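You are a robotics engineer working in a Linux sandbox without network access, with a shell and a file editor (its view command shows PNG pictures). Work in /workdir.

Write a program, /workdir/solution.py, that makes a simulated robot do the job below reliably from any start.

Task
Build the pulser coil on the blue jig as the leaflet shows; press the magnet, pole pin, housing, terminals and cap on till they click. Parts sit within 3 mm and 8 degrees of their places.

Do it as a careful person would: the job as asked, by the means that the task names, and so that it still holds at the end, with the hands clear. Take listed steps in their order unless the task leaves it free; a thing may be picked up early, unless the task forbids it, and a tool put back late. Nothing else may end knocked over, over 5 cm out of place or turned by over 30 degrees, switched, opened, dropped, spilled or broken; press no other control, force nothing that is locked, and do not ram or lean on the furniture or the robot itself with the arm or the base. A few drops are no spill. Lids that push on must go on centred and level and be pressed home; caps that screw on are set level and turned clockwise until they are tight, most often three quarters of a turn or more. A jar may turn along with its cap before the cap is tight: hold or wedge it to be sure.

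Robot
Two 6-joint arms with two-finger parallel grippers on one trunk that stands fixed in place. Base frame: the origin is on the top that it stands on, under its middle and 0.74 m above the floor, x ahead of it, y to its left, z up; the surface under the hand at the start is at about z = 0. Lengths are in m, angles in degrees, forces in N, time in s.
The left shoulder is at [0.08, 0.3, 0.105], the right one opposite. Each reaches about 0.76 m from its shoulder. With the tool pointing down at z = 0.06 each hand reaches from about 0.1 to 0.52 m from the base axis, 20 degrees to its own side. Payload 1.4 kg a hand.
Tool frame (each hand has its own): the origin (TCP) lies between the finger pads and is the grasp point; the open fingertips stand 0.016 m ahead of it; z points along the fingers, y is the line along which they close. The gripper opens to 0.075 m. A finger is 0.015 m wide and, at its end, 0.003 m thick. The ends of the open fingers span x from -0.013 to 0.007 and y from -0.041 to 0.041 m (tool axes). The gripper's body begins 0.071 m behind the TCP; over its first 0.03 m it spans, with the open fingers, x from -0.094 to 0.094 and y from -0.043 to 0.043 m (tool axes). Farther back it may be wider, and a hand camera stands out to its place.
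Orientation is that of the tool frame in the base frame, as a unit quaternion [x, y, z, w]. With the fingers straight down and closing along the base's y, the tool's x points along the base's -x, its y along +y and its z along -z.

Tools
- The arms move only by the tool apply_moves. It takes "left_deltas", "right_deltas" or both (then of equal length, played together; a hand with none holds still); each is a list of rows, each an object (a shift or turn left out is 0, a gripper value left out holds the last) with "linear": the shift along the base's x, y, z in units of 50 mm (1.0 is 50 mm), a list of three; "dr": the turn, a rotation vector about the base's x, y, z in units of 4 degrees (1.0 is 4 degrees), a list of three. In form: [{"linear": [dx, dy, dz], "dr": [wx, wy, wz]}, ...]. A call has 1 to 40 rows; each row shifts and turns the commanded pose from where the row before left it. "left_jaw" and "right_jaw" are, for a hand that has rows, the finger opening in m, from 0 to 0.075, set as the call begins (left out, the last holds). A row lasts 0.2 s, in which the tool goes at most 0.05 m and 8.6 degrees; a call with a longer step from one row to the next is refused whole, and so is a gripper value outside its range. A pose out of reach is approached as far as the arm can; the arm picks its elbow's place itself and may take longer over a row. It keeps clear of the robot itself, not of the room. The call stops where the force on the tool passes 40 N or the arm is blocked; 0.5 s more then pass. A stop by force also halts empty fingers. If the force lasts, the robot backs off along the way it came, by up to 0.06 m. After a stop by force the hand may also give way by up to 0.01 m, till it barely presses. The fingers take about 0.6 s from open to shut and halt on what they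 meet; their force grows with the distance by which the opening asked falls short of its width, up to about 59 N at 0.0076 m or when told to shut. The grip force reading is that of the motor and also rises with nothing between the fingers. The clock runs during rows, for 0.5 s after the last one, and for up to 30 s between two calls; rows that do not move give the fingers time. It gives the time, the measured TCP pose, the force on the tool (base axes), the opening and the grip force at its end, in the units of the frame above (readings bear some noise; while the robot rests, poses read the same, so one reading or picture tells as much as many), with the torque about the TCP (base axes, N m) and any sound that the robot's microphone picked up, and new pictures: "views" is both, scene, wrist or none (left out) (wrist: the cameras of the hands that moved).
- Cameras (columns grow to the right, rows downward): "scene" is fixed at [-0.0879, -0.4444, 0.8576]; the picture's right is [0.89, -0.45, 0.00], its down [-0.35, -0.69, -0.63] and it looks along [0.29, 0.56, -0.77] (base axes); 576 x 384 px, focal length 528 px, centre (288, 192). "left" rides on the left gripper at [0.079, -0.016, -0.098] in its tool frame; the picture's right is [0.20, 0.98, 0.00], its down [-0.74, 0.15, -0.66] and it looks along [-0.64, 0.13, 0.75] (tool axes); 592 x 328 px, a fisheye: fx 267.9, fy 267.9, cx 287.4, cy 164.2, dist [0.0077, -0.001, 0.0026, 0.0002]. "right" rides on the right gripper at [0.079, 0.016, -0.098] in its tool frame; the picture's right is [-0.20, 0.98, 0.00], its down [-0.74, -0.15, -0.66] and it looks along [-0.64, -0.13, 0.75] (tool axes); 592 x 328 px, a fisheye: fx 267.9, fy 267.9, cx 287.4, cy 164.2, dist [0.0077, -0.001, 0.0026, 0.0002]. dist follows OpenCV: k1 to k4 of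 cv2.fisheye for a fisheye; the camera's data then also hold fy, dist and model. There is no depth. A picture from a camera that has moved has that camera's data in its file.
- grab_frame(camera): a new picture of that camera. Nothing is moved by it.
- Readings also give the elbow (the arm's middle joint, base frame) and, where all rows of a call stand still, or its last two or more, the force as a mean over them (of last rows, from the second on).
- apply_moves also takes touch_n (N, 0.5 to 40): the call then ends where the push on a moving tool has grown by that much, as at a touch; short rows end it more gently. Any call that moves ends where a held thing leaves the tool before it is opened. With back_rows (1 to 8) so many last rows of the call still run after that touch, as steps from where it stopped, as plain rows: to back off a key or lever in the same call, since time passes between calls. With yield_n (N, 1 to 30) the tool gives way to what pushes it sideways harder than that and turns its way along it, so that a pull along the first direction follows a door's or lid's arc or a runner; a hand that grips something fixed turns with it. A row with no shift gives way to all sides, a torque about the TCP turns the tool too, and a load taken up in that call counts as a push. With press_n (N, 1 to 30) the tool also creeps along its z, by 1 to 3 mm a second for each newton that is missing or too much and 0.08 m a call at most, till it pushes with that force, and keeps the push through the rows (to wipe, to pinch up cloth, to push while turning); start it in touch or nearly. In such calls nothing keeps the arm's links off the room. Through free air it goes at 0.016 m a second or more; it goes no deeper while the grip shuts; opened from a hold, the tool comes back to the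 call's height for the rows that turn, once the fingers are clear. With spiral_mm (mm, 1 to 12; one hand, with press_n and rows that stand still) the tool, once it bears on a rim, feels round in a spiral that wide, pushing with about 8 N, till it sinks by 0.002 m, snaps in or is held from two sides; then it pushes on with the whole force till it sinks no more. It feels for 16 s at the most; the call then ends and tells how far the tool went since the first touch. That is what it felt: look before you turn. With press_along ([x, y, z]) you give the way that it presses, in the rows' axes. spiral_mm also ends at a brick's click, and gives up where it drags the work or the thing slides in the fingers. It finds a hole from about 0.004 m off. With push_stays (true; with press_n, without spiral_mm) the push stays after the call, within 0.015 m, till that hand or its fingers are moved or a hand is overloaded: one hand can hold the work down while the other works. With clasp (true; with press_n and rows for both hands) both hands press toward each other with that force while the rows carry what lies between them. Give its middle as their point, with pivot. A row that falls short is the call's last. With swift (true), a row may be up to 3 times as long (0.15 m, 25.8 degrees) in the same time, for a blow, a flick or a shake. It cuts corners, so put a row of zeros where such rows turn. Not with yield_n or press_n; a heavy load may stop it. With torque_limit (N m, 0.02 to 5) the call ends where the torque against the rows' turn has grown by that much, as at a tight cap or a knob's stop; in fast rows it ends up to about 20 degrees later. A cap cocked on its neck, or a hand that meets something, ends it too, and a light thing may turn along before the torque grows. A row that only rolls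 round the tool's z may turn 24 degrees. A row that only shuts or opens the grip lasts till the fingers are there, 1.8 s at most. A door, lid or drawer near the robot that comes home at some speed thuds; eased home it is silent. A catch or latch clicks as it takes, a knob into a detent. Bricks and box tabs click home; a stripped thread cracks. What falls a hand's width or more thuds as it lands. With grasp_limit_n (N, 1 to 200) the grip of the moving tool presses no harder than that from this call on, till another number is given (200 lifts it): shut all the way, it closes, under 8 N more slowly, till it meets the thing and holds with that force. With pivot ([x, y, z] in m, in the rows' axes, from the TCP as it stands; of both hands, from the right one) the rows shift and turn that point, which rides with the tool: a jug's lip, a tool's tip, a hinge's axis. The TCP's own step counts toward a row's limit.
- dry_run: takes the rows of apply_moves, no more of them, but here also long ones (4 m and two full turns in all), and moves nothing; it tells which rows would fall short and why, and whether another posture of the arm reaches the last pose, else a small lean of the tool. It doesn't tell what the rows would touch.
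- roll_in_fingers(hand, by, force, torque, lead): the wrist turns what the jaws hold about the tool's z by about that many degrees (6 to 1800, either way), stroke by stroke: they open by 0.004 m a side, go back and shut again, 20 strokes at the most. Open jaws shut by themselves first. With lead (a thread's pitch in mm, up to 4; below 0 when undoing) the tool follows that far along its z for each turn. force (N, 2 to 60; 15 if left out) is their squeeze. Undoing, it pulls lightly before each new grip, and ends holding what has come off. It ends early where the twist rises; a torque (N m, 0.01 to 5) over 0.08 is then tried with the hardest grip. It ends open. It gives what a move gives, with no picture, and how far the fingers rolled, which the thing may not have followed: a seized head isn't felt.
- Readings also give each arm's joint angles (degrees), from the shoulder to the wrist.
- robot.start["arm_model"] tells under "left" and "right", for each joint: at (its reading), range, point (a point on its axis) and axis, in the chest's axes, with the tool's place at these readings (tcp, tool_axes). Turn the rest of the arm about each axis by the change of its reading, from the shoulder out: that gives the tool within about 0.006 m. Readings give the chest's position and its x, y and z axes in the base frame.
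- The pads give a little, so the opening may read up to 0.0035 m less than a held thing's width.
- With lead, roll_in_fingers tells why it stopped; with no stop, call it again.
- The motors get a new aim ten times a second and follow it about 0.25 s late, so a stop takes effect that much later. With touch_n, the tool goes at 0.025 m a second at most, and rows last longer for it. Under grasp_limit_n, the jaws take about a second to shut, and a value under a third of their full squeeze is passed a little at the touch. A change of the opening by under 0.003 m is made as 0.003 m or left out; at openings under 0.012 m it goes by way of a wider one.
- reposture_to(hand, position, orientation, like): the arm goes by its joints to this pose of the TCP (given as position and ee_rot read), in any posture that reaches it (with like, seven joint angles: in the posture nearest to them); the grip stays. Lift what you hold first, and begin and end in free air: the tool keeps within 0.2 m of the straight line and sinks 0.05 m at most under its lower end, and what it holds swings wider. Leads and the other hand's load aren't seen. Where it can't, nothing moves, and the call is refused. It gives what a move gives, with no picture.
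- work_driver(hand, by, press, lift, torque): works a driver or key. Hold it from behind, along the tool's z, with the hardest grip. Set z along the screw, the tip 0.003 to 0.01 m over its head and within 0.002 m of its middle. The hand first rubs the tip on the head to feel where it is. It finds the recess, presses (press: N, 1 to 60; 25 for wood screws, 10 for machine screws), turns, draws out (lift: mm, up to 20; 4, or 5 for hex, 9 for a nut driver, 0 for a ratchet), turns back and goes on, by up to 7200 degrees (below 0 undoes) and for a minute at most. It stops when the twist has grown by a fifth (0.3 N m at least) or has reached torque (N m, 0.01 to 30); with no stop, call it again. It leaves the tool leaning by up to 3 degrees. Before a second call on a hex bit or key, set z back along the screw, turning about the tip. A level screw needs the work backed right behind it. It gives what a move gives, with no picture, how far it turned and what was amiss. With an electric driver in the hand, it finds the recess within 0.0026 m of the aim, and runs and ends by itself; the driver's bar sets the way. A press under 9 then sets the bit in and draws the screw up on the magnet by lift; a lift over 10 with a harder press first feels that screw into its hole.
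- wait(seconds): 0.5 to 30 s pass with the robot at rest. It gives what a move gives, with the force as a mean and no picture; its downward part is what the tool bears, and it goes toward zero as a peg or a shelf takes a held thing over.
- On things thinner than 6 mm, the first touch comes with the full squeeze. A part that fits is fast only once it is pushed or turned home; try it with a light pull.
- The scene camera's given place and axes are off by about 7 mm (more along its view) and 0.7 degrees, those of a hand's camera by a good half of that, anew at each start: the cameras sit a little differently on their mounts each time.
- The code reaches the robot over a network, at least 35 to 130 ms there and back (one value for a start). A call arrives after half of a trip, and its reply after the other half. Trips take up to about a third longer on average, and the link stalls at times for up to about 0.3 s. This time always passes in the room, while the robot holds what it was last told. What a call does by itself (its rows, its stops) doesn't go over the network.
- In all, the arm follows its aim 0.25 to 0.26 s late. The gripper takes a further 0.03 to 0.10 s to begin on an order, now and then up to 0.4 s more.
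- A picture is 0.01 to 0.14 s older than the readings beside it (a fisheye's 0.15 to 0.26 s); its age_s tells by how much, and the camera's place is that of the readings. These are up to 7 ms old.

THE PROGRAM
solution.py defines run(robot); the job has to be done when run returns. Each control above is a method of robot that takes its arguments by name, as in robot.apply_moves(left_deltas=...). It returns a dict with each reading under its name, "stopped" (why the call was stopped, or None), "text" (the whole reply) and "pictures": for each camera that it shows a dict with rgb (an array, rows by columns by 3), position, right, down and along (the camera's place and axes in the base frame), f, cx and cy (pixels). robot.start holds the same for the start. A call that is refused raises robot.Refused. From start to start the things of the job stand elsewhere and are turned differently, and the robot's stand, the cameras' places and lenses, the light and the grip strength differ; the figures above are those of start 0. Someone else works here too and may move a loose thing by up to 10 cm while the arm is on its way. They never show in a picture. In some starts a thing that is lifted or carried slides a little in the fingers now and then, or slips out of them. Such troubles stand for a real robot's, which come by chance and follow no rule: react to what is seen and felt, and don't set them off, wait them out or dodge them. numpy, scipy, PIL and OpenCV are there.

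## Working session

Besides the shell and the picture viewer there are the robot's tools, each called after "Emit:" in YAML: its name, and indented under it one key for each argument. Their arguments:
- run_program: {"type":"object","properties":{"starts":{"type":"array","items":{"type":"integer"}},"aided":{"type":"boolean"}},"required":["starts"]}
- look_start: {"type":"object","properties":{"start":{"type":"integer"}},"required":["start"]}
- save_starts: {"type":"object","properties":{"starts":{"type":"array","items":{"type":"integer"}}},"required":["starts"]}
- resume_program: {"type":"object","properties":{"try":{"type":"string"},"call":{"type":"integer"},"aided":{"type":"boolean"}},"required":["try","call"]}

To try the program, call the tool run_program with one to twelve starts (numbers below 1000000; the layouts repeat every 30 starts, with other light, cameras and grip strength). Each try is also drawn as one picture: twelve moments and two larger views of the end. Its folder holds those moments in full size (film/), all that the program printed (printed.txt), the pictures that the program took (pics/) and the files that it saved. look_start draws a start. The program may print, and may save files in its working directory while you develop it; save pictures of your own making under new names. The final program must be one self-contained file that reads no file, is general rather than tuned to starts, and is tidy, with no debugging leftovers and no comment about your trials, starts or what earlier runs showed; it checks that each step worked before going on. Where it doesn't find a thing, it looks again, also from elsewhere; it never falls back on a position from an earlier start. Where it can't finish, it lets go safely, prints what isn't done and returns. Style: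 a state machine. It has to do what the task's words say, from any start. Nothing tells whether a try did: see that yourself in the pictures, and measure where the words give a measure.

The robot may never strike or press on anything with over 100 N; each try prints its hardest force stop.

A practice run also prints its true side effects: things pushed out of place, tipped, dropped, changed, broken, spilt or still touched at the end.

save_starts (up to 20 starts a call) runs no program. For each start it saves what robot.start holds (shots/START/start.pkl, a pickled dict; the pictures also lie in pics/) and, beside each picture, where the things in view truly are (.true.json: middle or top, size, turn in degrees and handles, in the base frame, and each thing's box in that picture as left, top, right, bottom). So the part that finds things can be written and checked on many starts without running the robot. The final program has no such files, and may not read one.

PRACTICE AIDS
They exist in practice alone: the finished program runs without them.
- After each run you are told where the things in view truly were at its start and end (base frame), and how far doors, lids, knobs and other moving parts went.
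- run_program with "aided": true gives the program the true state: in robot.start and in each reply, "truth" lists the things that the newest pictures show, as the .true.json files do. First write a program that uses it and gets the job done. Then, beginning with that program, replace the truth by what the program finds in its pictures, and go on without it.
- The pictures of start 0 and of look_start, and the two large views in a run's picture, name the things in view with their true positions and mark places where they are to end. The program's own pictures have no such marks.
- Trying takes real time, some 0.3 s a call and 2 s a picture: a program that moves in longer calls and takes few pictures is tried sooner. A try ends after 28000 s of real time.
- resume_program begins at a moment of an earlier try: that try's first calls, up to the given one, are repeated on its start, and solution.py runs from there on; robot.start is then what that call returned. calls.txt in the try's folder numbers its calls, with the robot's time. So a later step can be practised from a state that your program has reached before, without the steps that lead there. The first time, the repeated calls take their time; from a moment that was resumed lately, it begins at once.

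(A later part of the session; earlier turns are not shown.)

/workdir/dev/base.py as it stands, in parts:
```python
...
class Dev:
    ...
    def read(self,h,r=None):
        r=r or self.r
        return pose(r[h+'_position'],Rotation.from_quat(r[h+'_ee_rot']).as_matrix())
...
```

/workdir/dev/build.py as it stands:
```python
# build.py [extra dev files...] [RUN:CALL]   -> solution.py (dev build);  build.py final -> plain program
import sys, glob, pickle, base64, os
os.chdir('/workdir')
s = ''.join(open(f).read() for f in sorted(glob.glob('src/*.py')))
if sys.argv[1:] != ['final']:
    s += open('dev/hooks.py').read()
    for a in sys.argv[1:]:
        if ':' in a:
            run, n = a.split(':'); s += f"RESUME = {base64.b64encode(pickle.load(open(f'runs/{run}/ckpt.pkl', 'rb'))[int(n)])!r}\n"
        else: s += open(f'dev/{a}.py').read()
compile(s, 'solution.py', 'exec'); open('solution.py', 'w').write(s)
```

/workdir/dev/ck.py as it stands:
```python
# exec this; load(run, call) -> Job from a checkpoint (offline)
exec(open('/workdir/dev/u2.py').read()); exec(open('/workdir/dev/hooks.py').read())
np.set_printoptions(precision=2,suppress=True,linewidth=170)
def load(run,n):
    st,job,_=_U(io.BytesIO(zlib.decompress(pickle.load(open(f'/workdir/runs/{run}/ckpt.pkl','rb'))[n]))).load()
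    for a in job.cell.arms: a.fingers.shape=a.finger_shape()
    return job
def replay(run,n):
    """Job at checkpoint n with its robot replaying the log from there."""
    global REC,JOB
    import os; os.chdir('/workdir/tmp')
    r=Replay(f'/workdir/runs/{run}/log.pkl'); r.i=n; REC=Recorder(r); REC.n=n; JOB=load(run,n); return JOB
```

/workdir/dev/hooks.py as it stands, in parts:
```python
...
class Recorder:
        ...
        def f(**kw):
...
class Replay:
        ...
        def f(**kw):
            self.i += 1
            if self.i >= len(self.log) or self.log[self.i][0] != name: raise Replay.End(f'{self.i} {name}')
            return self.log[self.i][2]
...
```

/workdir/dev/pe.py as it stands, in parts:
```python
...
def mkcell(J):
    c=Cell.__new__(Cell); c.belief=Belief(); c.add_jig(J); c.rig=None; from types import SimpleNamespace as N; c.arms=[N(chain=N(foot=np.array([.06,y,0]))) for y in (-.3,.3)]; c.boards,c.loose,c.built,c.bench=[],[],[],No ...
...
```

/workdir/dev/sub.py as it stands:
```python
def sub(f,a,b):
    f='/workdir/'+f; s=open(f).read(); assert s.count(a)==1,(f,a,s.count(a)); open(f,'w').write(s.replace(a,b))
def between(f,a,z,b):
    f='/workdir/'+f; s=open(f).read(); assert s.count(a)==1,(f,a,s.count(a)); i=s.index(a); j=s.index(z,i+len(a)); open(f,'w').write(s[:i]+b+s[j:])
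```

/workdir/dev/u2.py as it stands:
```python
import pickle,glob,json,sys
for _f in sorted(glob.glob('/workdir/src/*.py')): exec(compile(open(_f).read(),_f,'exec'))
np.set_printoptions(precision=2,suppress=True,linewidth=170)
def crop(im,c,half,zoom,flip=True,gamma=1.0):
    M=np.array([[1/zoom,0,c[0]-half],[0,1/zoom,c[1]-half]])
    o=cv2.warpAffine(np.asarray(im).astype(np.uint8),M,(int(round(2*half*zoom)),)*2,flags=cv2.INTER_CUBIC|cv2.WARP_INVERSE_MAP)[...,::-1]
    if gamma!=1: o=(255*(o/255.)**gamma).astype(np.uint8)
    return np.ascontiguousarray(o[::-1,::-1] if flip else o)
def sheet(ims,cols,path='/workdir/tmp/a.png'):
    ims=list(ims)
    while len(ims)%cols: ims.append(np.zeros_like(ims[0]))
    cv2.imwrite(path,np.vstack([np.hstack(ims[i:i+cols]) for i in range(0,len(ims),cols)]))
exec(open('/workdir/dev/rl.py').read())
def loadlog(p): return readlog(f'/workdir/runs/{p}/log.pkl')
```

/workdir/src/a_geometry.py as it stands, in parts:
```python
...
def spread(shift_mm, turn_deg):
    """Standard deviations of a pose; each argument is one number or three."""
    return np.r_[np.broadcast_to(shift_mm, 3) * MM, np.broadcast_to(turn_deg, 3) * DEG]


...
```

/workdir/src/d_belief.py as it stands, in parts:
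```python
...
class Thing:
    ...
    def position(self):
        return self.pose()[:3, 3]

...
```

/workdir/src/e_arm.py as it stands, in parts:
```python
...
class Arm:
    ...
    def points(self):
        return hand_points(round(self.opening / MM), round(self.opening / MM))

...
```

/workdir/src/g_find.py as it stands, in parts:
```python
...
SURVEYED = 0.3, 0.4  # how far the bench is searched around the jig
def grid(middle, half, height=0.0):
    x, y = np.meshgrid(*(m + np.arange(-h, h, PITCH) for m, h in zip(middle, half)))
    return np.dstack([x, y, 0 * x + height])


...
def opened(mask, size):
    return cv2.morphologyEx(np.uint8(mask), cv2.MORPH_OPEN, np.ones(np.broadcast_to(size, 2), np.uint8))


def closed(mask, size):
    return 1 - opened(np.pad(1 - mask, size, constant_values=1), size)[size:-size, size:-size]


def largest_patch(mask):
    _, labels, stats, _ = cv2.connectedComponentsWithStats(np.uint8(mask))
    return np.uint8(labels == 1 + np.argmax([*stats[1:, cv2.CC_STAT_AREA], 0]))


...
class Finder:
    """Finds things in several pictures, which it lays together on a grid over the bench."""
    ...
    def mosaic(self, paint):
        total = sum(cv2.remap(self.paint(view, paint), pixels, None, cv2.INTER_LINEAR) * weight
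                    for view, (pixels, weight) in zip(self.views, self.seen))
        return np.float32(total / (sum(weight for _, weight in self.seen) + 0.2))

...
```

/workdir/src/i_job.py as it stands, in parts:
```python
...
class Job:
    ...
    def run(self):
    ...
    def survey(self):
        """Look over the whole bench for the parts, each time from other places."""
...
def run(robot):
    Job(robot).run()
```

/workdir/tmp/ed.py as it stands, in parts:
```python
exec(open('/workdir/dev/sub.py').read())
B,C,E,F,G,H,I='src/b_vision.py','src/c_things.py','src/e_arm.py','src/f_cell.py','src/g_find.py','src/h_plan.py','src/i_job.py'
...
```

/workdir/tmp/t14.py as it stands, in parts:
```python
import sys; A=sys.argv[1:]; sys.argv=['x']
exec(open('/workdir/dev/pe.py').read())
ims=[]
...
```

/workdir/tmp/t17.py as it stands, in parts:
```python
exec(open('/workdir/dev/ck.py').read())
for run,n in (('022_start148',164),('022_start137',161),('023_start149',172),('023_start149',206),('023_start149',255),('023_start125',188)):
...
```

```bash
cd /workdir && cat src/g_find.py
```

```text
# -------------------------------------------------------------------------- finding things

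PITCH = 2 * MM  # of the grids that are laid over the bench
SURVEYED = 0.3, 0.4  # how far the bench is searched around the jig


def grid(middle, half, height=0.0):
    x, y = np.meshgrid(*(m + np.arange(-h, h, PITCH) for m, h in zip(middle, half)))
    return np.dstack([x, y, 0 * x + height])


def best_cover(image, points, half):
    """Where on a grid a rectangle has the image's highest mean: that mean and the rectangle's pose."""
    offsets, options = grid((0, 0), [norm(half)] * 2), []
    for heading in np.arange(0, 180, 3) * DEG:
        inside = np.float32((np.abs(offsets @ turn(UP * heading))[..., :2] < half).all(-1))
        cover = cv2.filter2D(image, -1, inside / inside.sum(), borderType=cv2.BORDER_CONSTANT)
        options.append((cover.max(), heading, cover.argmax()))
    cover, heading, index = max(options)
    return cover, pose(points.reshape(-1, 3)[index], turn(UP * heading))


def opened(mask, size):
    return cv2.morphologyEx(np.uint8(mask), cv2.MORPH_OPEN, np.ones(np.broadcast_to(size, 2), np.uint8))


def closed(mask, size):
    return 1 - opened(np.pad(1 - mask, size, constant_values=1), size)[size:-size, size:-size]


def largest_patch(mask):
    _, labels, stats, _ = cv2.connectedComponentsWithStats(np.uint8(mask))
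    return np.uint8(labels == 1 + np.argmax([*stats[1:, cv2.CC_STAT_AREA], 0]))


def spot_jig(view):
    """The rough pose of the jig, if this picture shows it."""
    points = grid((0.3, 0), (0.22, 0.3), 0.75 * JIG_TOP)
    pixels, seen = view.sees(points)
    blue = np.float32((cv2.remap(view.in_blue().rgb, pixels, None, cv2.INTER_LINEAR) > 50) & (seen > 0))
    cover, place = best_cover(cv2.GaussianBlur(blue, (0, 0), 2), points, JIG.points.max((0, 1))[:2])
    return shifted(place, UP * 0.25 * JIG_TOP) if cover > 0.7 else None


class Bench:
    """Where the bench is, where it is bare, and the wall that the leaflet makes at its back."""

    def __init__(self, origin, top, bare, walled):
        self.room, before, behind = (cv2.distanceTransform(mask, cv2.DIST_L2, 5) * PITCH
                                     for mask in (bare, 1 - walled, walled))
        self.origin, self.wall, self.top = origin, before - behind, (top > 0) & (before > 5 * MM)

    def index(self, points):
        index = np.clip((points - self.origin)[..., 1::-1] / PITCH + 0.5, 0, np.array(self.wall.shape) - 1).astype(int)
        return index[..., 0], index[..., 1]

    def bears(self, points):
        return self.top[self.index(points)]

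    def wall_distance(self, points):
        """The wall is taken to lean back from its foot."""
        return 0.87 * self.wall[self.index(points - AHEAD * 0.5 * points[..., 2:])]

    def bare_spots(self):
        """Some points of bare bench, and how much room each has."""
        rows, columns = np.array(np.nonzero(self.room[::4, ::4])) * 4
        return self.origin + np.c_[columns, rows, 0 * rows] * PITCH, self.room[rows, columns]


@dataclass(eq=False)
class Lead:
    """A place where a part seems to lie. A merit above zero seldom comes by chance."""

    LIKELY, SURE = -0.11, 0.12

    kind: Kind
    place: np.ndarray
    merit: float
    inspected: bool = False

    @property
    def promise(self):
        return self.merit + 0.1 * (not self.inspected)

    def near(self, point, reach):
        return norm((self.place[:3, 3] - point)[:2]) < reach


class Finder:
    """Finds things in several pictures, which it lays together on a grid over the bench."""

    SHIFTS = np.array([s for s in product(range(-8, 9), repeat=2) if norm(s) < 8.5]) * 1.6 * MM

    def __init__(self, cell, views, doubt, points):
        self.cell, self.views, self.doubt, self.points = cell, views, doubt, points
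        self.lay_out()

    def lay_out(self):
        self.level = self.level_at(self.points)
        self.seen = [view.sees(self.points + UP * (self.level[..., None] + BOARD_TOP)) for view in self.views]

    def level_at(self, points):
        """The height of what lies under these points."""
        return np.max([(thing.distance(points * [1, 1, 0] + UP * 2 * MM) < 0) * thing.position[2]
                       for thing in self.cell.fixtures], axis=0)

    def is_plain(self, points):
        """Whether these points are on the bench but off the strap, which is as grey as some parts."""
        return self.cell.bench.bears(points) & (self.cell.strap.distance(points * [1, 1, 0]) > 3 * MM)

    def paint(self, view, name):
        """A paint in a view, but for where the known parts are."""
        image = np.float32(view.paints[name]) / 255
        for part in self.cell.built + self.cell.loose:
            pixels = view.project(apply(part.pose(), part.shape.corners))
            if view.shows(pixels).any():
                hull = cv2.convexHull(np.int32(pixels.round()))
                cv2.polylines(cv2.fillConvexPoly(image, hull, 0), [hull], True, 0, 14 if name == "steel" else 5)
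        return image

    def mosaic(self, paint):
        total = sum(cv2.remap(self.paint(view, paint), pixels, None, cv2.INTER_LINEAR) * weight
                    for view, (pixels, weight) in zip(self.views, self.seen))
        return np.float32(total / (sum(weight for _, weight in self.seen) + 0.2))

    def best_views(self, points, count):
        """Some views that show these points well, and from different sides."""
        merits = np.array([view.sees(points)[1].mean() * (view.sees(points)[1] > 0).mean() ** 3 for view in self.views])
        eyes = np.array([view.pose[:3, 3] for view in self.views])
        merits *= self.cell.bench.wall_distance(np.linspace(eyes, points.mean(0), 20)).min(0) > 0
        rays, best = unit(eyes - points.mean(0)), []
        while len(best) < count and merits.max() > 0.05:
            best.append(self.views[merits.argmax()])
            merits = merits * np.minimum(norm(rays - rays[merits.argmax()]) / 0.6, 1)
        return best

    def fit(self, shape, place, scale, views):
        """A shape fitted to these views, how well it fits them, and the cameras' poses that suit it."""
        belief = Belief()
        thing = Thing(belief, place, scale, shape)
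        cameras = [Thing(belief, view.pose, self.doubt) for view in views]
        found = [thing.find(camera, view.evened, self.cell.things, 0.15) for camera, view in zip(cameras, views)]
        gain = sum(each.share * (each.merit - 0.3) for each in found if each)
        merit = 0.3 + gain / sum(0.4 + 0.6 * each.share if each else 1 for each in found)
        return thing, merit - 0.07 * (len(views) == 1), [camera.pose() for camera in cameras]

    def bench(self):
        bare, wood, blue, grey = (self.mosaic(paint) for paint in ("bench", "wood", "blue", "grey"))
        walled = (grey + blue > 0.6) & (self.points[..., 0] > self.cell.jig.position[0] + 0.1)
        walled = largest_patch(opened(closed(opened(walled, 5), 5), (45, 7)))
        top = closed(opened(bare + wood + blue > 0.4, 7), 45) & (norm(self.points) > TRUNK_FOOT)
        for arm in self.cell.arms:
            top &= (np.abs(self.points - arm.chain.foot)[..., :2] > ARM_FOOT).any(-1)
        return Bench(self.points[0, 0].copy(), top, np.uint8(bare > 0.4), np.maximum.accumulate(walled, axis=1))

    def find_boards(self):
        """The boards lie where rectangles of their sizes cover the most wood.
        The tall test rig stands on the wood that is left."""
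        wood, details = self.mosaic("wood") - 0.5, self.mosaic("detail")
        for shape in BOARDS:
            cover, place = best_cover(wood, self.points + UP * BOARD_TOP, shape.corners.max(0)[:2])
            if cover > 0.2:
                ends = place, place @ pose(rotation=turn(UP * np.pi))
                sockets = [shape.distance(apply(inverse(end), self.points + UP * 1.5 * BOARD_TOP)) for end in ends]
                place = ends[np.argmax([details[distance < 2 * MM].sum() for distance in sockets])]
                board = Thing(Belief(), place, spread(0, 0), shape)
                self.refit(board, spread((3, 3, 0.1), (0.05, 0.05, 1.5)))
                wood[board.distance(self.points) < 5 * MM] = -0.5
                self.cell.boards.append(board)
        behind = self.points[..., 0] > self.cell.jig.position[0]
        foot = self.points[largest_patch((wood > -0.2) & behind & (self.cell.bench.wall > 0)) > 0]
        if len(foot) > 150:
            self.cell.rig = Thing(Belief(), pose(foot.min(0) - RIG.corners.min(0)), spread(0, 0), RIG)
        self.lay_out()

    def refit(self, board, scale):
        """Make a board and the views that show its edges agree."""
        edges = apply(board.pose(), board.shape.points[:, 0])
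        if views := [view for view in self.views if view.sees(edges)[1].mean() > 0.3]:
            fitted, _, cameras = self.fit(board.shape, board.place, scale, views)
            board.place = fitted.pose()
            for view, camera in zip(views, cameras):
                view.pose = camera

    def candidates(self, kind, count):
        """Points of the bench where the pictures have a patch of a part's paint and size."""
        paint, size = self.mosaic(kind.paint), kind.radius / PITCH
        paint -= cv2.morphologyEx(paint, cv2.MORPH_OPEN, cv2.getStructuringElement(cv2.MORPH_ELLIPSE, (int(3 * size) | 1,) * 2))
        paint *= np.float32(0.3 + 0.7 * self.is_plain(self.points))
        merit = cv2.GaussianBlur(paint, (0, 0), size / 3.5) - 0.8 * cv2.GaussianBlur(paint, (0, 0), size * 1.2)
        for board in self.cell.boards:
            merit *= board.distance(self.points + UP * 2 * BOARD_TOP) > 5 * MM
        merit *= self.cell.bench.bears(self.points)
        for _ in range(count):
            index = np.unravel_index(merit.argmax(), merit.shape)
            if merit[index] < 0.04:
                return
            yield self.points[index] + UP * self.level[index]
            merit[norm(self.points - self.points[index]) < 0.9 * kind.radius] = 0

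    def poses_at(self, kind, point):
        """The ways a part may lie at this point; a large one may have one side up on an edge."""
        places = [pose(point - UP * kind.shape.lowest(pose(rotation=rest)), rest) for rest in kind.rests]
        near = norm((self.points - point)[..., :2]) < kind.radius + 4 * MM
        uphill = (self.level[near] - self.level[near].mean()) @ self.points[near]
        if not kind.round and np.ptp(self.level[near]) > 5 * MM:
            tilt = np.cross(unit(uphill), UP) * BOARD_TOP / (1.2 * kind.radius)
            places += [shifted(place, np.r_[0, 0, 6 * MM - point[2], tilt]) for place in places if place[2, 2] > 0.9]
        return places

    def glance(self, kind, place, views):
        """Slide a part's outline over these views: how well it fits at best, and where."""
        scores, spots = [], []
        for view in views:
            local = inverse(view.pose) @ place
            outline = Outline(view.evened, kind.shape, local, [])
            if len(outline.at) < 5:
                return 0, place
            shifts = self.SHIFTS * view.focal / norm(local[:3, 3])
            swept = outline.sweep(shifts)
            scores.append(swept.max() - 0.6 * swept.mean())
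            spots.append(view.on_level(view.pixels(local[:3, 3]) + shifts[swept.argmax()], place[2, 3]))
        place = pose(np.median(spots, axis=0), place[:3, :3])
        discord = 0.01 * norm(spots - place[:3, 3]).mean() / self.doubt[0]
        return np.mean(scores) - discord + (self.stands_out(kind, place, views) if kind is PIN else 0), place

    def painted(self, kind, place, views):
        """How much of a part at this place has its paint."""
        points = apply(place, kind.shape.corners * (0.5 if kind.round else 0.4))
        return np.mean([np.percentile(cv2.remap(self.paint(view, kind.paint), np.float32(view.project(points))[None],
                                                None, cv2.INTER_LINEAR), 70) for view in views])

    def stands_out(self, kind, place, views):
        """The merit of a grey part at this place for being greyer than what lies around it."""
        points, back = grid(place[:2, 3], [kind.radius + 0.03] * 2, kind.shape.lowest(place) - MM), inverse(place)
        plain, contrasts = self.is_plain(points), []
        for view in views:
            pixels, seen = view.sees(points)
            grey = cv2.remap(self.paint(view, "grey"), pixels, None, cv2.INTER_LINEAR)
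            part, fringe, around = (kind.shape.hides(apply(back, view.pose[:3, 3]), apply(back, points), margin * MM)
                                    & plain & (seen > 0) for margin in (0, 2, 7))
            contrasts.append(np.subtract(*(grey[area].sum() / (area.sum() + 8) for area in (part, around & ~fringe))))
        return 0.3 * min(np.mean(contrasts) - 0.38, 0.2)

    def settled(self, kind, part):
        """A fitted part's pose once it rests on the surface that suits it best."""
        place, slot = part.pose(), part.belief.slots[part]
        askew = min((turn_between(place[:3, :3] @ rest[2], UP) for rest in kind.rests), key=norm)
        if kind.round or norm(askew) < 4.5 * DEG:
            place = shifted(place, np.r_[0, 0, 0, askew])
        slope, options = part.belief.cov[slot[2], slot[:3]], []
        supports = [(None, 0), (self.cell.strap, BOLT_TOP)] + [(thing, thing.position[2]) for thing in self.cell.fixtures]
        for support, level in supports:
            rise = level - kind.shape.lowest(place)
            there = shifted(place, slope / slope[2] * rise)
            body, under = apply(there, kind.shape.points[:, 0]), np.r_[there[:2, 3], level]
            sunk = max(0, *(-thing.distance(body).min() for thing in self.cell.fixtures))
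            afloat = min(level, abs(support.distance(under))) if support else 0
            options.append((rise ** 2 / slope[2] / 2 + (sunk ** 2 + afloat ** 2) / MM ** 2, there))
        return min(options, key=first)

    @staticmethod
    def hollows(place, views):
        """How plainly a housing at this place has its mouth and its middle hole where the pictures are dark."""
        half, total = HOUSING.shape.corners.max(0), 0
        for view in views:
            def light(face, *alongs):
                spots = apply(place, [face * half + AHEAD * x * MM for x in alongs])
                return np.log(cv2.remap(view.rgb, np.float32(view.project(spots))[None], None, cv2.INTER_LINEAR).mean() + 25)

            eye = unit(apply(inverse(place), view.pose[:3, 3]))
            if eye[2] > 0:
                darker = light(UP, -10, -8, 8, 10) - light(UP, -1, 1)
            else:
                walls = [light(face * np.sign(eye), 0) for face in (AHEAD, ACROSS)]
                darker = np.average(walls, weights=eye[:2] ** 2) - light(-UP, -12, -6, 6, 12)
            total += max(abs(eye[2]) - 0.15, 0) * (darker - (0.1 if eye[2] > 0 else 0.25))
        return total

    def judged(self, kind, place, views):
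        """How well a part fits near this pose, and its exact pose."""
        beside = min(thing.distance(place[:3, 3]) for thing in self.cell.fixtures) < kind.radius + 5 * MM
        tilt = 7 if beside and not kind.round else 0.7
        scale = spread((2.5, 2.5, 4 if beside else 0.5), (tilt, tilt, 6))
        part, merit, cameras = self.fit(kind.shape, place, scale, views)
        if kind is HOUSING:
            sides = [part.pose() @ pose(rotation=turn(AHEAD * angle * DEG)) for angle in (0, 90, 180, 270)]
            if index := np.argmax([self.hollows(side, views) for side in sides]):
                part, merit, cameras = self.fit(kind.shape, sides[index], scale, views)
        views = [view.moved_to(camera) for view, camera in zip(views, cameras)]
        if kind is not PIN:
            merit += min(self.painted(kind, part.pose(), views) - 0.4, 0)
        if kind.paint not in HUES:
            merit += self.stands_out(kind, part.pose(), views)
        misfit, place = self.settled(kind, part)
        merit -= 0.02 * (place[2, 2] < 0.5) + 0.004 * misfit
        among_plugs = self.cell.rig and abs(place[1, 3] - self.cell.rig.position[1]) < RIG.corners[:, 1].max()
        return Lead(kind, place, merit - kind.chance - 0.08 * bool(among_plugs))

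    def leads(self, kind, count):
        """Where such a part may lie that isn't known yet, the likeliest place first."""
        fits, leads = [], []
        for point in self.candidates(kind, count * (2 if kind is PIN else 1)):
            views = self.best_views(point + kind.shape.corners[::7] + UP * kind.height / 2, 3)
            glances = [self.glance(kind, place, views[:2]) for place in self.poses_at(kind, point) if views]
            places = [place for _, place in sorted(glances, key=lambda glance: -glance[0])]
            upright = [place for place in places[3:] if place[2, 2] > 0.9]
            fits += [self.judged(kind, place, views) for place in places[:3] + upright[:1]]
            if any(fit.merit > Lead.SURE for fit in fits):
                break
        for lead in sorted(fits, key=lambda fit: -fit.merit):
            if all(norm(gap(lead.place, other.place)[:2]) > 1.5 * kind.radius for other in leads):
                leads.append(lead)
        return leads
```

```bash
cd /workdir && cat src/c_things.py | sed -n 60,138p; cat dev/pics
```

```text
        shape.line((-21, end * 13, 0), (21, end * 13, 0)).line((end * 21, -13, 0), (end * 21, 13, 0))
    return shape


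@lru_cache(maxsize=32)
def finger_shape(opening):
    """Both fingers in tool axes, at an opening in mm."""
    shape = Shape(pitch=4)
    for side in (-1, 1):
        def corners(*points):
            return [(x, side * (opening / 2 - 0.1 + out), z) for x, out, z in points]
        edge = corners((-41, 1.65, -25), (-6.9, 0, 14.2), (6.3, 0, 15), (6.3, 2.9, 15),
                       (6.5, 7.6, -12.1), (6.5, 17.6, -36))
        for a, b in zip(edge, edge[1:]):
            shape.line(a, b)
        shape.solid(edge[:5] + corners((6.5, 0, -25), (-30, 7, -12)))
        shape.solid(corners((6.5, 0, -12.1), (6.5, 7.6, -12.1), (-29, 1.7, -12.1), (-29, 7, -12.1),
                            (6.5, 2, -62), (6.5, 28, -62), (-72, 3.5, -62), (-72, 20, -62)))
    return shape.solid(list(product((-94, 7), (-66, 66), (-100, -58))))


@dataclass(eq=False)
class Kind:
    """A kind of part. Lengths are given in mm and kept in m."""

    name: str
    shape: Shape
    paint: str
    chance: float  # how well its outline may fit other things
    size: tuple  # length and width where the fingers hold it
    bare: float  # how much of it stays below the fingertips
    seat: float  # height of its foot above the jig, once it is home
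    travel: float  # how far it slides from the rim of its seat until it is home
    tipped: tuple = ((90, 0),)  # the other ways it can lie, as turns about its x and y in degrees
    clicks: bool = True

    def __post_init__(self):
        self.size = np.broadcast_to(self.size, 2) * MM
        self.bare, self.seat, self.travel = self.bare * MM, self.seat * MM, self.travel * MM
        self.height, self.round = self.shape.height, self.size[0] == self.size[1]
        self.radius = norm(self.shape.corners).max()
        self.guided = self.travel > 4.5 * MM  # whether its seat keeps it in place before it is pressed home

    @cached_property
    def rests(self):
        """All the ways it can lie on a level surface."""
        rests = []
        for tilt in ((0, 0), *self.tipped):
            span = 2 * np.pi * bool(tilt[0] % 180) if self.round else np.pi
            headings = np.linspace(0, span, int(span * self.radius / (5 * MM)) + 1, endpoint=False)
            rests += [turn(UP * heading) @ turn(np.r_[tilt, 0] * DEG) for heading in headings]
        return rests


JIG, STRAP = jig_shape(), strap_shape()
RIG = Shape(pitch=50).block(105, 400, 0, 115)
BOARDS = board_shape(200), board_shape(160, sockets=(-30, 30))
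BRACKET = Kind("bracket", bracket_shape(), "white", chance=0.4,
               size=(45, 29), bare=2.3, seat=0, travel=9, tipped=((180, 0),), clicks=False)
MAGNET = Kind("magnet", Shape(10).drum(14, 0, 10, bevel=0.6), "black", chance=0.6,
              size=14, bare=5.8, seat=7, travel=5)
PIN = Kind("pole pin", pin_shape(), "steel", chance=0.5,
           size=7, bare=9, seat=18, travel=0, tipped=((100, 0),))
BOBBIN = Kind("bobbin", bobbin_shape(), "white", chance=0.45,
              size=22, bare=1.5, seat=20, travel=22, clicks=False)
HOUSING = Kind("housing", housing_shape(), "black", chance=0.46,
               size=(45, 29), bare=15, seat=7, travel=26, tipped=((90, 0), (180, 0), (0, 90)))
TERMINAL = Kind("terminal", terminal_shape(), "green", chance=0.35,
                size=11, bare=9.5, seat=30.4, travel=7)
CAP = Kind("cap", Shape(12).drum(14, 0, 12, bevel=0.5).circle(7.4, 0), "red", chance=0.35,
           size=14, bare=4, seat=38, travel=4, tipped=((90, 0), (180, 0)))

# The leaflet's steps: a kind of part, and where it goes along the jig.
STEPS = [(BRACKET, 0), (MAGNET, 0), (PIN, 0), (BOBBIN, 0), (HOUSING, 0),
         (TERMINAL, 15.5 * MM), (TERMINAL, -15.5 * MM), (CAP, 0)]
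REVERSIBLE = [MAGNET, TERMINAL]  # their two ends look alike
PLAINEST_FIRST = [CAP, TERMINAL, BRACKET, HOUSING, BOBBIN, MAGNET, PIN]


#!/usr/bin/env python3
# dev/pics RUN n1,n2,.. [cols] : raw pictures -> tmp/o.png
import sys,numpy as np,cv2
exec(open('/workdir/dev/rl.py').read()); L=readlog(f'/workdir/runs/{sys.argv[1]}/log.pkl'); T=[]
for n in map(int,sys.argv[2].split(',')):
    while not L[n][2].get('pictures'): n-=1
    o=np.asarray(list(L[n][2]['pictures'].values())[0]['rgb'])[::-1,::-1,::-1][68:328,146:446]
    o=cv2.resize(np.uint8(255*(o/255.)**.75),None,fx=1.3,fy=1.3); cv2.putText(o,str(n),(5,18),0,.6,(255,255,255),2); T.append(o)
w=min(len(T),int(sys.argv[3]) if len(sys.argv)>3 else 4)
while len(T)%w: T.append(0*T[0])
cv2.imwrite('/workdir/tmp/o.png',np.vstack([np.hstack(T[i:i+w]) for i in range(0,len(T),w)]))
```

```bash
cd /workdir && python3 - <<'E'
exec(open('dev/ck.py').read())
T=[]
for n in (8,335,393,451,491,549):
    J=load('027_start125',n); b=J.cell.bench
    im=np.dstack([b.top*160,(b.room>0)*160,(b.wall<0)*255]).astype(np.uint8)
    cv2.putText(im,str(n),(5,18),0,.6,(255,255,255),2); T.append(cv2.resize(im,None,fx=.7,fy=.7))
cv2.imwrite('tmp/o.png',np.hstack(T))
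E
```

```text
(no output)
```

View /workdir/tmp/o.png

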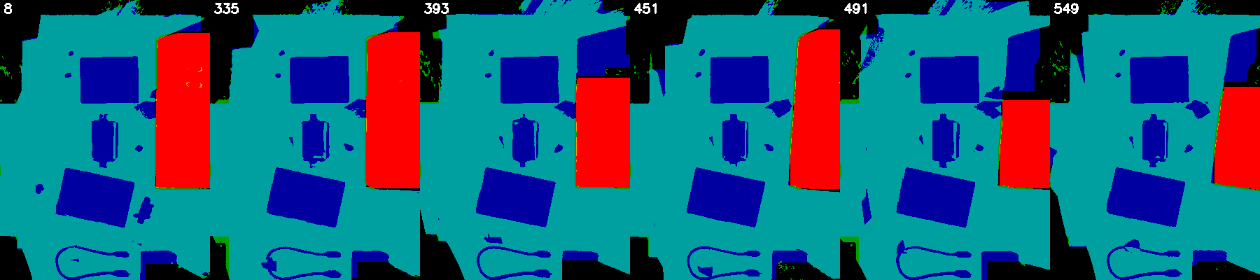

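```bash
cd /workdir && sed -n 1,110p src/b_vision.py; python3 - <<'E'
exec(open('dev/ck.py').read())
J=replay('027_start125',353)
class Stop(BaseException): pass
def bench(self):
    bare, wood, blue, grey = (self.mosaic(paint) for paint in ("bench", "wood", "blue", "grey"))
    rgb=sum(cv2.remap(np.float32(v.rgb),p,None,cv2.INTER_LINEAR)*w[...,None] for v,(p,w) in zip(self.views,self.seen))/(sum(w for _,w in self.seen)+.2)[...,None]
    w0=(grey + blue > 0.6) & (self.points[..., 0] > self.cell.jig.position[0] + 0.1)
    w1=opened(closed(opened(w0, 5), 5), (45, 7))
    g=lambda a: np.dstack([np.uint8(np.clip(a,0,1)*255)]*3)
    cv2.imwrite('/workdir/tmp/o.png',np.hstack([np.uint8(rgb)[...,::-1],g(grey+blue),g(w0*1.),g(w1*1.)]))
    raise Stop
Finder.bench=bench
try: J.survey()
except Stop: pass
E
```

```text
# --------------------------------------------------------------------- pictures and shapes

RUN = 5  # edge samples that are judged together
SLOPE_UNIT = 100  # slopes of pictures are kept as whole numbers

# Hues, as log(red / green) and log(blue / green) less those of the bench, and how much they vary.
HUES = {"bench": (0, 0, 0.14), "wood": (0.35, -0.14, 0.13), "blue": (-0.21, 0.55, 0.28),
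        "red": (1.35, 0.03, 0.5), "green": (-0.64, -0.43, 0.38), "grey": (0.2, 0.12, 0.15)}


class View:
    """One picture, with its lens and the camera's pose."""

    def __init__(self, picture):
        self.rgb = np.asarray(picture["rgb"])
        self.focal = np.array([picture["f"], picture.get("fy", picture["f"])])
        self.centre = np.array([picture["cx"], picture["cy"]]) - 0.5
        self.fisheye = np.r_[picture["dist"][::-1], 1] if picture.get("model") == "fisheye" else None
        axes = np.transpose([picture["right"], picture["down"], picture["along"]])
        self.pose = pose(picture["position"], turn(turn_vector(axes)))
        self.blockers = []

    def moved_to(self, camera):
        view = copy(self)
        view.pose = camera
        return view

    def in_blue(self):
        """The same view with only the blueness of each pixel, which shading hardly changes."""
        logs, view = np.log(np.float32(self.rgb) + 8), copy(self)
        view.rgb = np.clip(logs[..., 2] - logs[..., :2].mean(-1), 0, 0.5) * 200
        view.slopes, view.soft_slopes = image_slopes(view.rgb, 0.8), image_slopes(view.rgb, 1.8)
        return view

    @cached_property
    def evened(self):
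        """The same view with its shadows lifted, so that faint edges show in them."""
        lifted, view = 150 * np.log(np.float32(self.rgb) + 25), copy(self)
        view.slopes, view.soft_slopes = image_slopes(lifted, 0.6), image_slopes(lifted, 1.2)
        return view

    @cached_property
    def paints(self):
        """For each paint, how much each pixel looks like it. Steel is told from a glare
        by edges that run in all directions."""
        red, green, blue = cv2.split(np.log(cv2.GaussianBlur(np.float32(self.rgb), (0, 0), 0.8) + 6))
        hue, light = np.dstack([red - green, blue - green]), (red + green + blue) / 3
        near = hue[:len(hue) // 2:4, ::4].reshape(-1, 2)
        usual = (-0.17, -0.16)
        hue -= np.median([usual, *near[norm(near - usual) < 0.16]], axis=0)
        paints = {name: 1 / (1 + (norm(hue - np.float32((a, b))) / far) ** 6) for name, (a, b, far) in HUES.items()}
        bench = paints["bench"][::4, ::4] ** 2 + 1e-4
        around = cv2.GaussianBlur(light[::4, ::4] * bench, (0, 0), 10) / cv2.GaussianBlur(bench, (0, 0), 10)
        lighter = light - cv2.resize(around, light.shape[::-1])
        paints["white"] = paints["grey"] * np.clip(lighter / 0.35, 0, 1)
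        paints["black"] = paints["grey"] ** 0.5 * np.clip(0.7 * paints["grey"] - lighter / 0.35, 0, 1)
        dx, dy = np.float32(self.evened.slopes) / SLOPE_UNIT
        xx, xy, yy = (cv2.GaussianBlur((a * b).sum(-1), (0, 0), 3) for a, b in ((dx, dx), (dx, dy), (dy, dy)))
        least = np.maximum(0.47 * (xx + yy) - np.hypot((xx - yy) / 2, xy), 0)
        paints["detail"] = least / (least + 40)
        paints["steel"] = paints["grey"] * paints["detail"]
        return {name: np.uint8(255 * image) for name, image in paints.items()}

    @cached_property
    def slopes(self):
        return image_slopes(self.rgb, 0.6)

    @cached_property
    def soft_slopes(self):
        return image_slopes(self.rgb, 1.2)

    def pixels(self, local):
        """Pixels of points in the camera's frame."""
        if self.fisheye is None:
            return local[..., :2] / local[..., 2:] * self.focal + self.centre
        off = np.maximum(norm(local[..., :2])[..., None], 1e-9)
        angle = np.arctan2(off, local[..., 2:])
        radius = angle * np.polyval(self.fisheye, angle ** 2)
        return local[..., :2] / off * radius * self.focal + self.centre

    def project(self, points):
        return self.pixels(apply(inverse(self.pose), points))

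    def shows(self, pixels):
        inside = ((pixels > 3) & (pixels < np.array(self.rgb.shape[1::-1]) - 4)).all(-1)
        return inside & (self.fisheye is None or norm(pixels - self.centre) < 1.04 * self.focal[0])

    def sees(self, points):
        """The pixels of points in the room, and how well each is seen: 0 if not at all."""
        local = apply(inverse(self.pose), points)
        pixels = self.pixels(local)
        seen = self.shows(pixels)
        for shape, where, _ in self.blockers:
            back = inverse(where)
            seen[seen] = ~shape.hides(back[:3, 3], apply(back, local[seen]), 4 * MM)
        return pixels.astype(np.float32), seen * (0.25 / np.maximum(norm(local), 0.18)) ** 3

    def rays(self, pixels):
        flat = (np.asarray(pixels, float) - self.centre) / self.focal
        off = np.maximum(norm(flat)[..., None], 1e-9)
        angle = np.arctan(off)
        if self.fisheye is not None:
            for _ in range(4):
                angle = off / np.polyval(self.fisheye, angle ** 2)
        return np.concatenate([flat / off * np.sin(angle), np.cos(angle)], -1) @ self.pose[:3, :3].T

    def on_level(self, pixels, height):
        """Where the rays of these pixels meet a level plane."""
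        rays = self.rays(pixels)
        return self.pose[:3, 3] + rays * (height - self.pose[2, 3]) / np.minimum(rays[..., 2:], -0.01)
```

View /workdir/tmp/o.png

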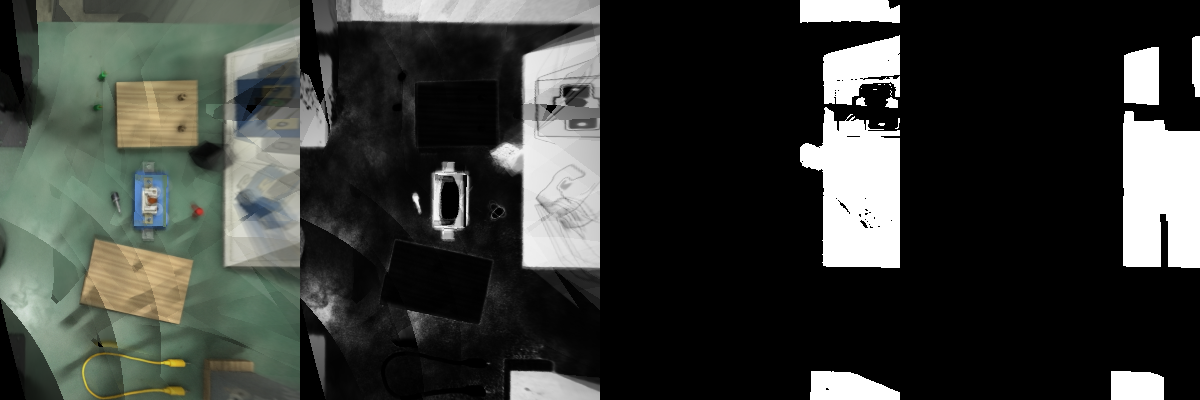

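```bash
cd /workdir; sed -n 1,40p dev/pe.py; ls runs | tr '\n' ' '; df -h /workdir | tail -1
```

```text
# perception eval: pe.py survey|close[,kin...] [runs]   prints true merit / best junk merit (x100)
exec(open('/workdir/dev/data.py').read())
import time
from multiprocessing import Pool
np.set_printoptions(precision=0,suppress=True,linewidth=170); cv2.setNumThreads(1)
def mkcell(J):
    c=Cell.__new__(Cell); c.belief=Belief(); c.add_jig(J); c.rig=None; from types import SimpleNamespace as N; c.arms=[N(chain=N(foot=np.array([.06,y,0]))) for y in (-.3,.3)]; c.boards,c.loose,c.built,c.bench=[],[],[],None; return c
def judge(kind,L,T,near=None):
    ts=[t for t in T if t['name']==NAMES[kind.name]]
    if not L or not ts: return f'!!{kind.name}:none'
    if near is not None: L=sorted(L,key=lambda l:not l.near(near,.015))
    m,p=L[0].merit,L[0].place
    t=min(ts,key=lambda t:norm(t['centre']-p[:3,3])); e=(p[:3,3]-t['centre'])*1e3; tt=t['tilt']%180 if kind in(MAGNET,BOBBIN) else t['tilt']; dt=tilt_of(p)/DEG-tt
    riv=max([l.merit for l in L if min(norm(u['centre']-l.place[:3,3]) for u in ts)>.02],default=-1)
    bad=norm(e[:2])>18 or abs(e[2])>2.5 or abs(dt)>4
    rank=[f'{i}:{l.merit*100:.0f}' for i,l in enumerate(L) if min(norm(u['centre']-l.place[:3,3]) for u in ts)<.02]
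    return (f'!!{rank}' if bad else '')+f'{kind.name[:3]} {m*100:.0f}'+(f'/{riv*100:.0f}' if riv>-.12 else '')+(f' {e} t{tilt_of(p)/DEG:.0f}/{tt}' if bad or tt>3 else '')+(f' h{bearing(p[:3,2])/DEG:.0f}' if tt>45 else '')
def tile(v,kind,p,txt):
    c=v.project(p[:3,3]); h=max(24,kind.radius*1.5*268/norm(p[:3,3]-v.pose[:3,3])); z=80/h; im=crop(v.rgb,c,h,z,flip=False,gamma=.8)
    for q in ((Outline(v,kind.shape,inverse(v.pose)@p,[]).at[:,::3].reshape(-1,2)-c+h)*z).round().astype(int):
        if 0<=q.min() and q.max()<160: im[q[1],q[0]]=(0,255,255)
    im=np.ascontiguousarray(im[::-1,::-1]); cv2.putText(im,txt,(2,11),0,.4,(255,255,255)); return im
def tiles(f,run,kind,L,T):
    o=[]; t=[t for t in T if t['name']==NAMES[kind.name]]; m,p=(L[0].merit,L[0].place) if L else (0,None)
    for q,txt in ((p,f'{run[-2:]} {kind.name[:3]} {m*100:.0f}'),(pose(min(t,key=lambda t:0 if p is None else norm(t['centre']-p[:3,3]))['centre']) if t else None,'true')):
        vs=[] if q is None else f.best_views(apply(q,kind.shape.corners[::7]),1)
        o.append(tile(vs[0],kind,q,txt) if vs else np.zeros((160,160,3),np.uint8))
    return o
def first_survey(V):
    i=[v.state for v in V].index('SURVEY'); S=[]
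    while i<len(V) and V[i].state=='SURVEY': S.append(V[i]); i+=1
    return S
def surveyed(run):
    V,J=load(run); S=first_survey(V); c=mkcell(J)
    f=Finder(c,S,spread(2.5,.5),grid(J[:3,3]*[1,1,0],SURVEYED)); c.bench=f.bench(); f.find_boards()
    return V,S,c,f
def one(run):
    ims=[]; t0=time.time(); out=[]; V,S,c,f=surveyed(run); T=truths(S)
    if len(c.boards)<2: out.append('!!boards')
    if MODE=='survey':
003_start14 004_start0 005_start0 005_start22 005_start3 006_start14 006_start21 006_start25 007_start22 007_start24 008_start0 008_start22 008_start24 008_start9 009_start9 010_start33 010_start36 010_start41 011_start33 011_start36 011_start41 012_start33 013_start36 014_start31 014_start34 014_start35 014_start37 014_start43 014_start44 014_start45 014_start47 014_start49 014_start50 014_start55 014_start59 015_start14 015_start17 015_start2 015_start5 015_start6 015_start7 016_start5 017_start65 018_start61 018_start64 018_start66 018_start71 018_start74 018_start75 018_start79 018_start80 018_start85 018_start89 019_start104 019_start105 019_start107 019_start109 019_start110 019_start115 019_start118 019_start119 019_start91 019_start94 020_start110 021_start110 022_start120 022_start121 022_start122 022_start123 022_start128 022_start130 022_start132 022_start133 022_start137 022_start148 023_start124 023_start125 023_start134 023_start136 023_start138 023_start140 023_start145 023_start149 023_start167 023_start178 024_start125 025_start125 026_start125 027_start125 /dev/vda        252G  9.0G   73G  11% /
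```

```bash
cd /workdir && python3 - <<'E'
exec(open('dev/sub.py').read())
sub('src/g_find.py','''(grey + blue > 0.6) &''','''(grey + blue > bare + wood + 0.25) &''')
sub('src/g_find.py','''largest_patch(opened(closed(opened(walled, 5), 5), (45, 7)))''','''largest_patch(closed(opened(closed(opened(walled, 5), 5), (45, 7)), 21))''')
E
cat > tmp/wl.py <<'E'
exec(open('/workdir/dev/pe.py').read().split('def one(run)')[0])
import glob,os
def one(run):
    V,J=load(run); out=[]; i=0
    while i<len(V):
        S=[]
        while i<len(V) and V[i].state=='SURVEY' and len(S)<12: S.append(V[i]); i+=1
        if not S: i+=1; continue
        c=mkcell(J); f=Finder(c,S,spread(2.5,.5),grid(J[:3,3]*[1,1,0],SURVEYED)); b=f.bench()
        im=np.dstack([b.top*160,(b.room>0)*160,(b.wall<0)*255]).astype(np.uint8)[:,120:]
        im=cv2.resize(im,None,fx=.45,fy=.45); cv2.putText(im,run.split('start')[1],(2,12),0,.45,(255,255,255),1); out.append(im)
    return out
runs=[os.path.basename(p) for g in ('018*','019*','022*','023*') for p in sorted(glob.glob('/workdir/runs/'+g))]
with Pool(2,maxtasksperchild=2) as p: T=sum(p.map(one,runs,1),[])
while len(T)%16: T.append(0*T[0])
cv2.imwrite('/workdir/tmp/o.png',np.vstack([np.hstack(T[i:i+16]) for i in range(0,len(T),16)]))
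E
time python3 tmp/wl.py
```

```text
real	1m29.484s
user	2m36.806s
sys	0m11.344s
```

View /workdir/tmp/o.png

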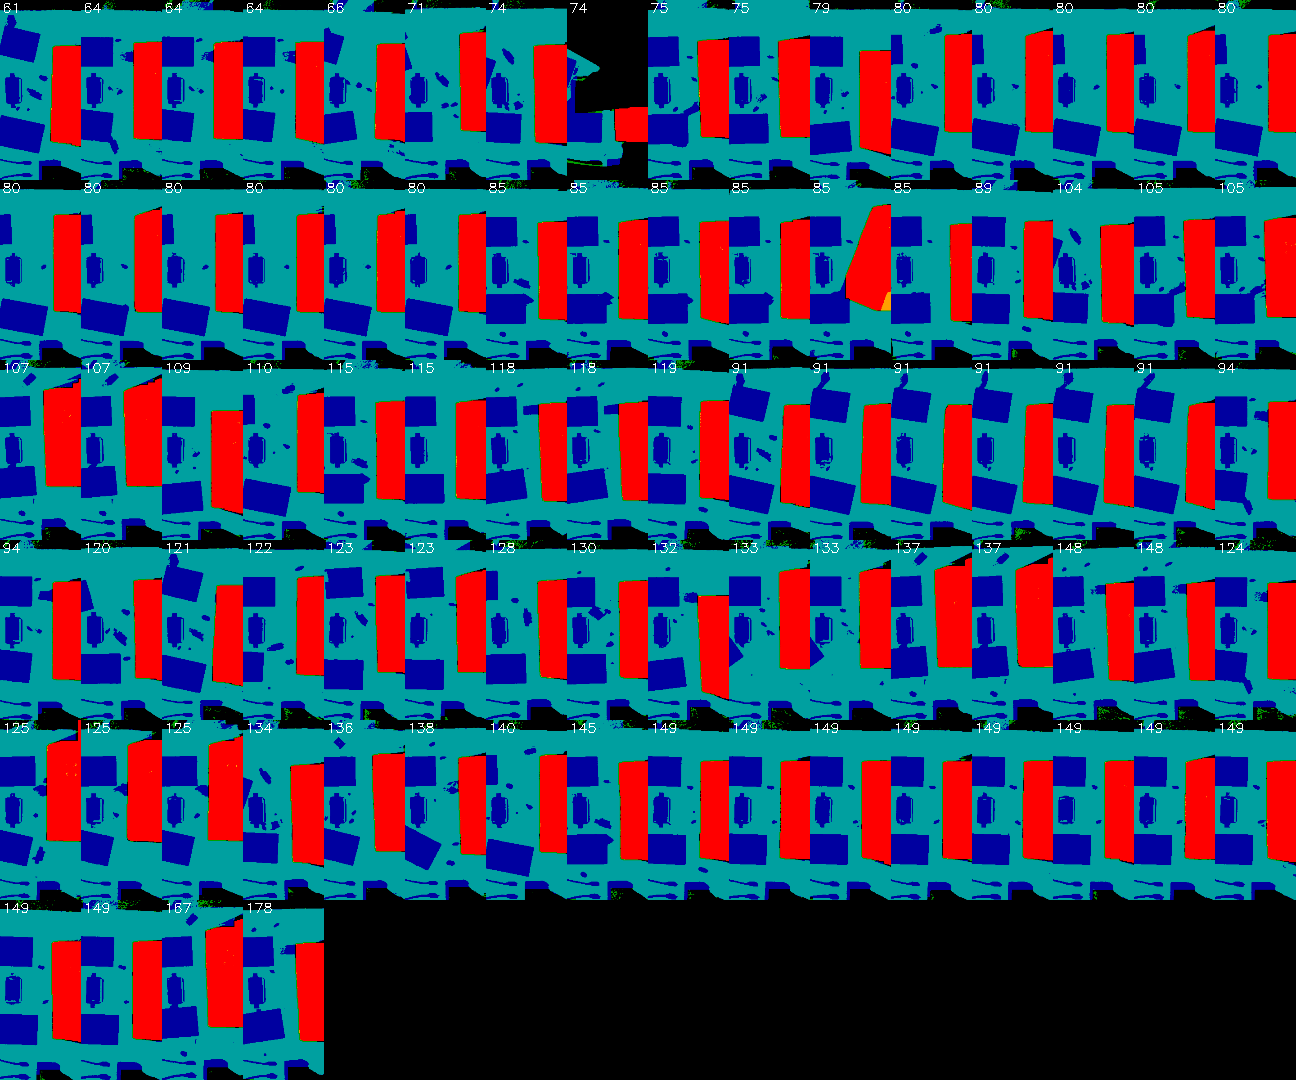

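```bash
cd /workdir && python3 - <<'E'
exec(open('dev/sub.py').read())
sub('src/g_find.py','''        walled = largest_patch(closed(''','''        walled[:3] = walled[-3:] = False
        walled = largest_patch(closed(''')
E
python3 dev/build.py aid && timeout 550 python3 dev/fake.py 011_start33 2>&1 | tail -5; python3 dev/build.py; cp -r src bak/src_028; tail -c 300 solution.py
```

```text
The coil is built.
al {time.time() - t0:.0f} s cpu {time.process_time():.0f}')
        pickle.dump(CKPT, open('ckpt.pkl', 'wb'))
        pickle.dump(SHOTS, open('shots.pkl', 'wb')); pickle.dump((VIEWS, JOB.cell.jig and JOB.cell.jig.pose()), open('views.pkl', 'wb')); open('dbg.txt', 'w').write('\n'.join(LINES) + '\n')
```

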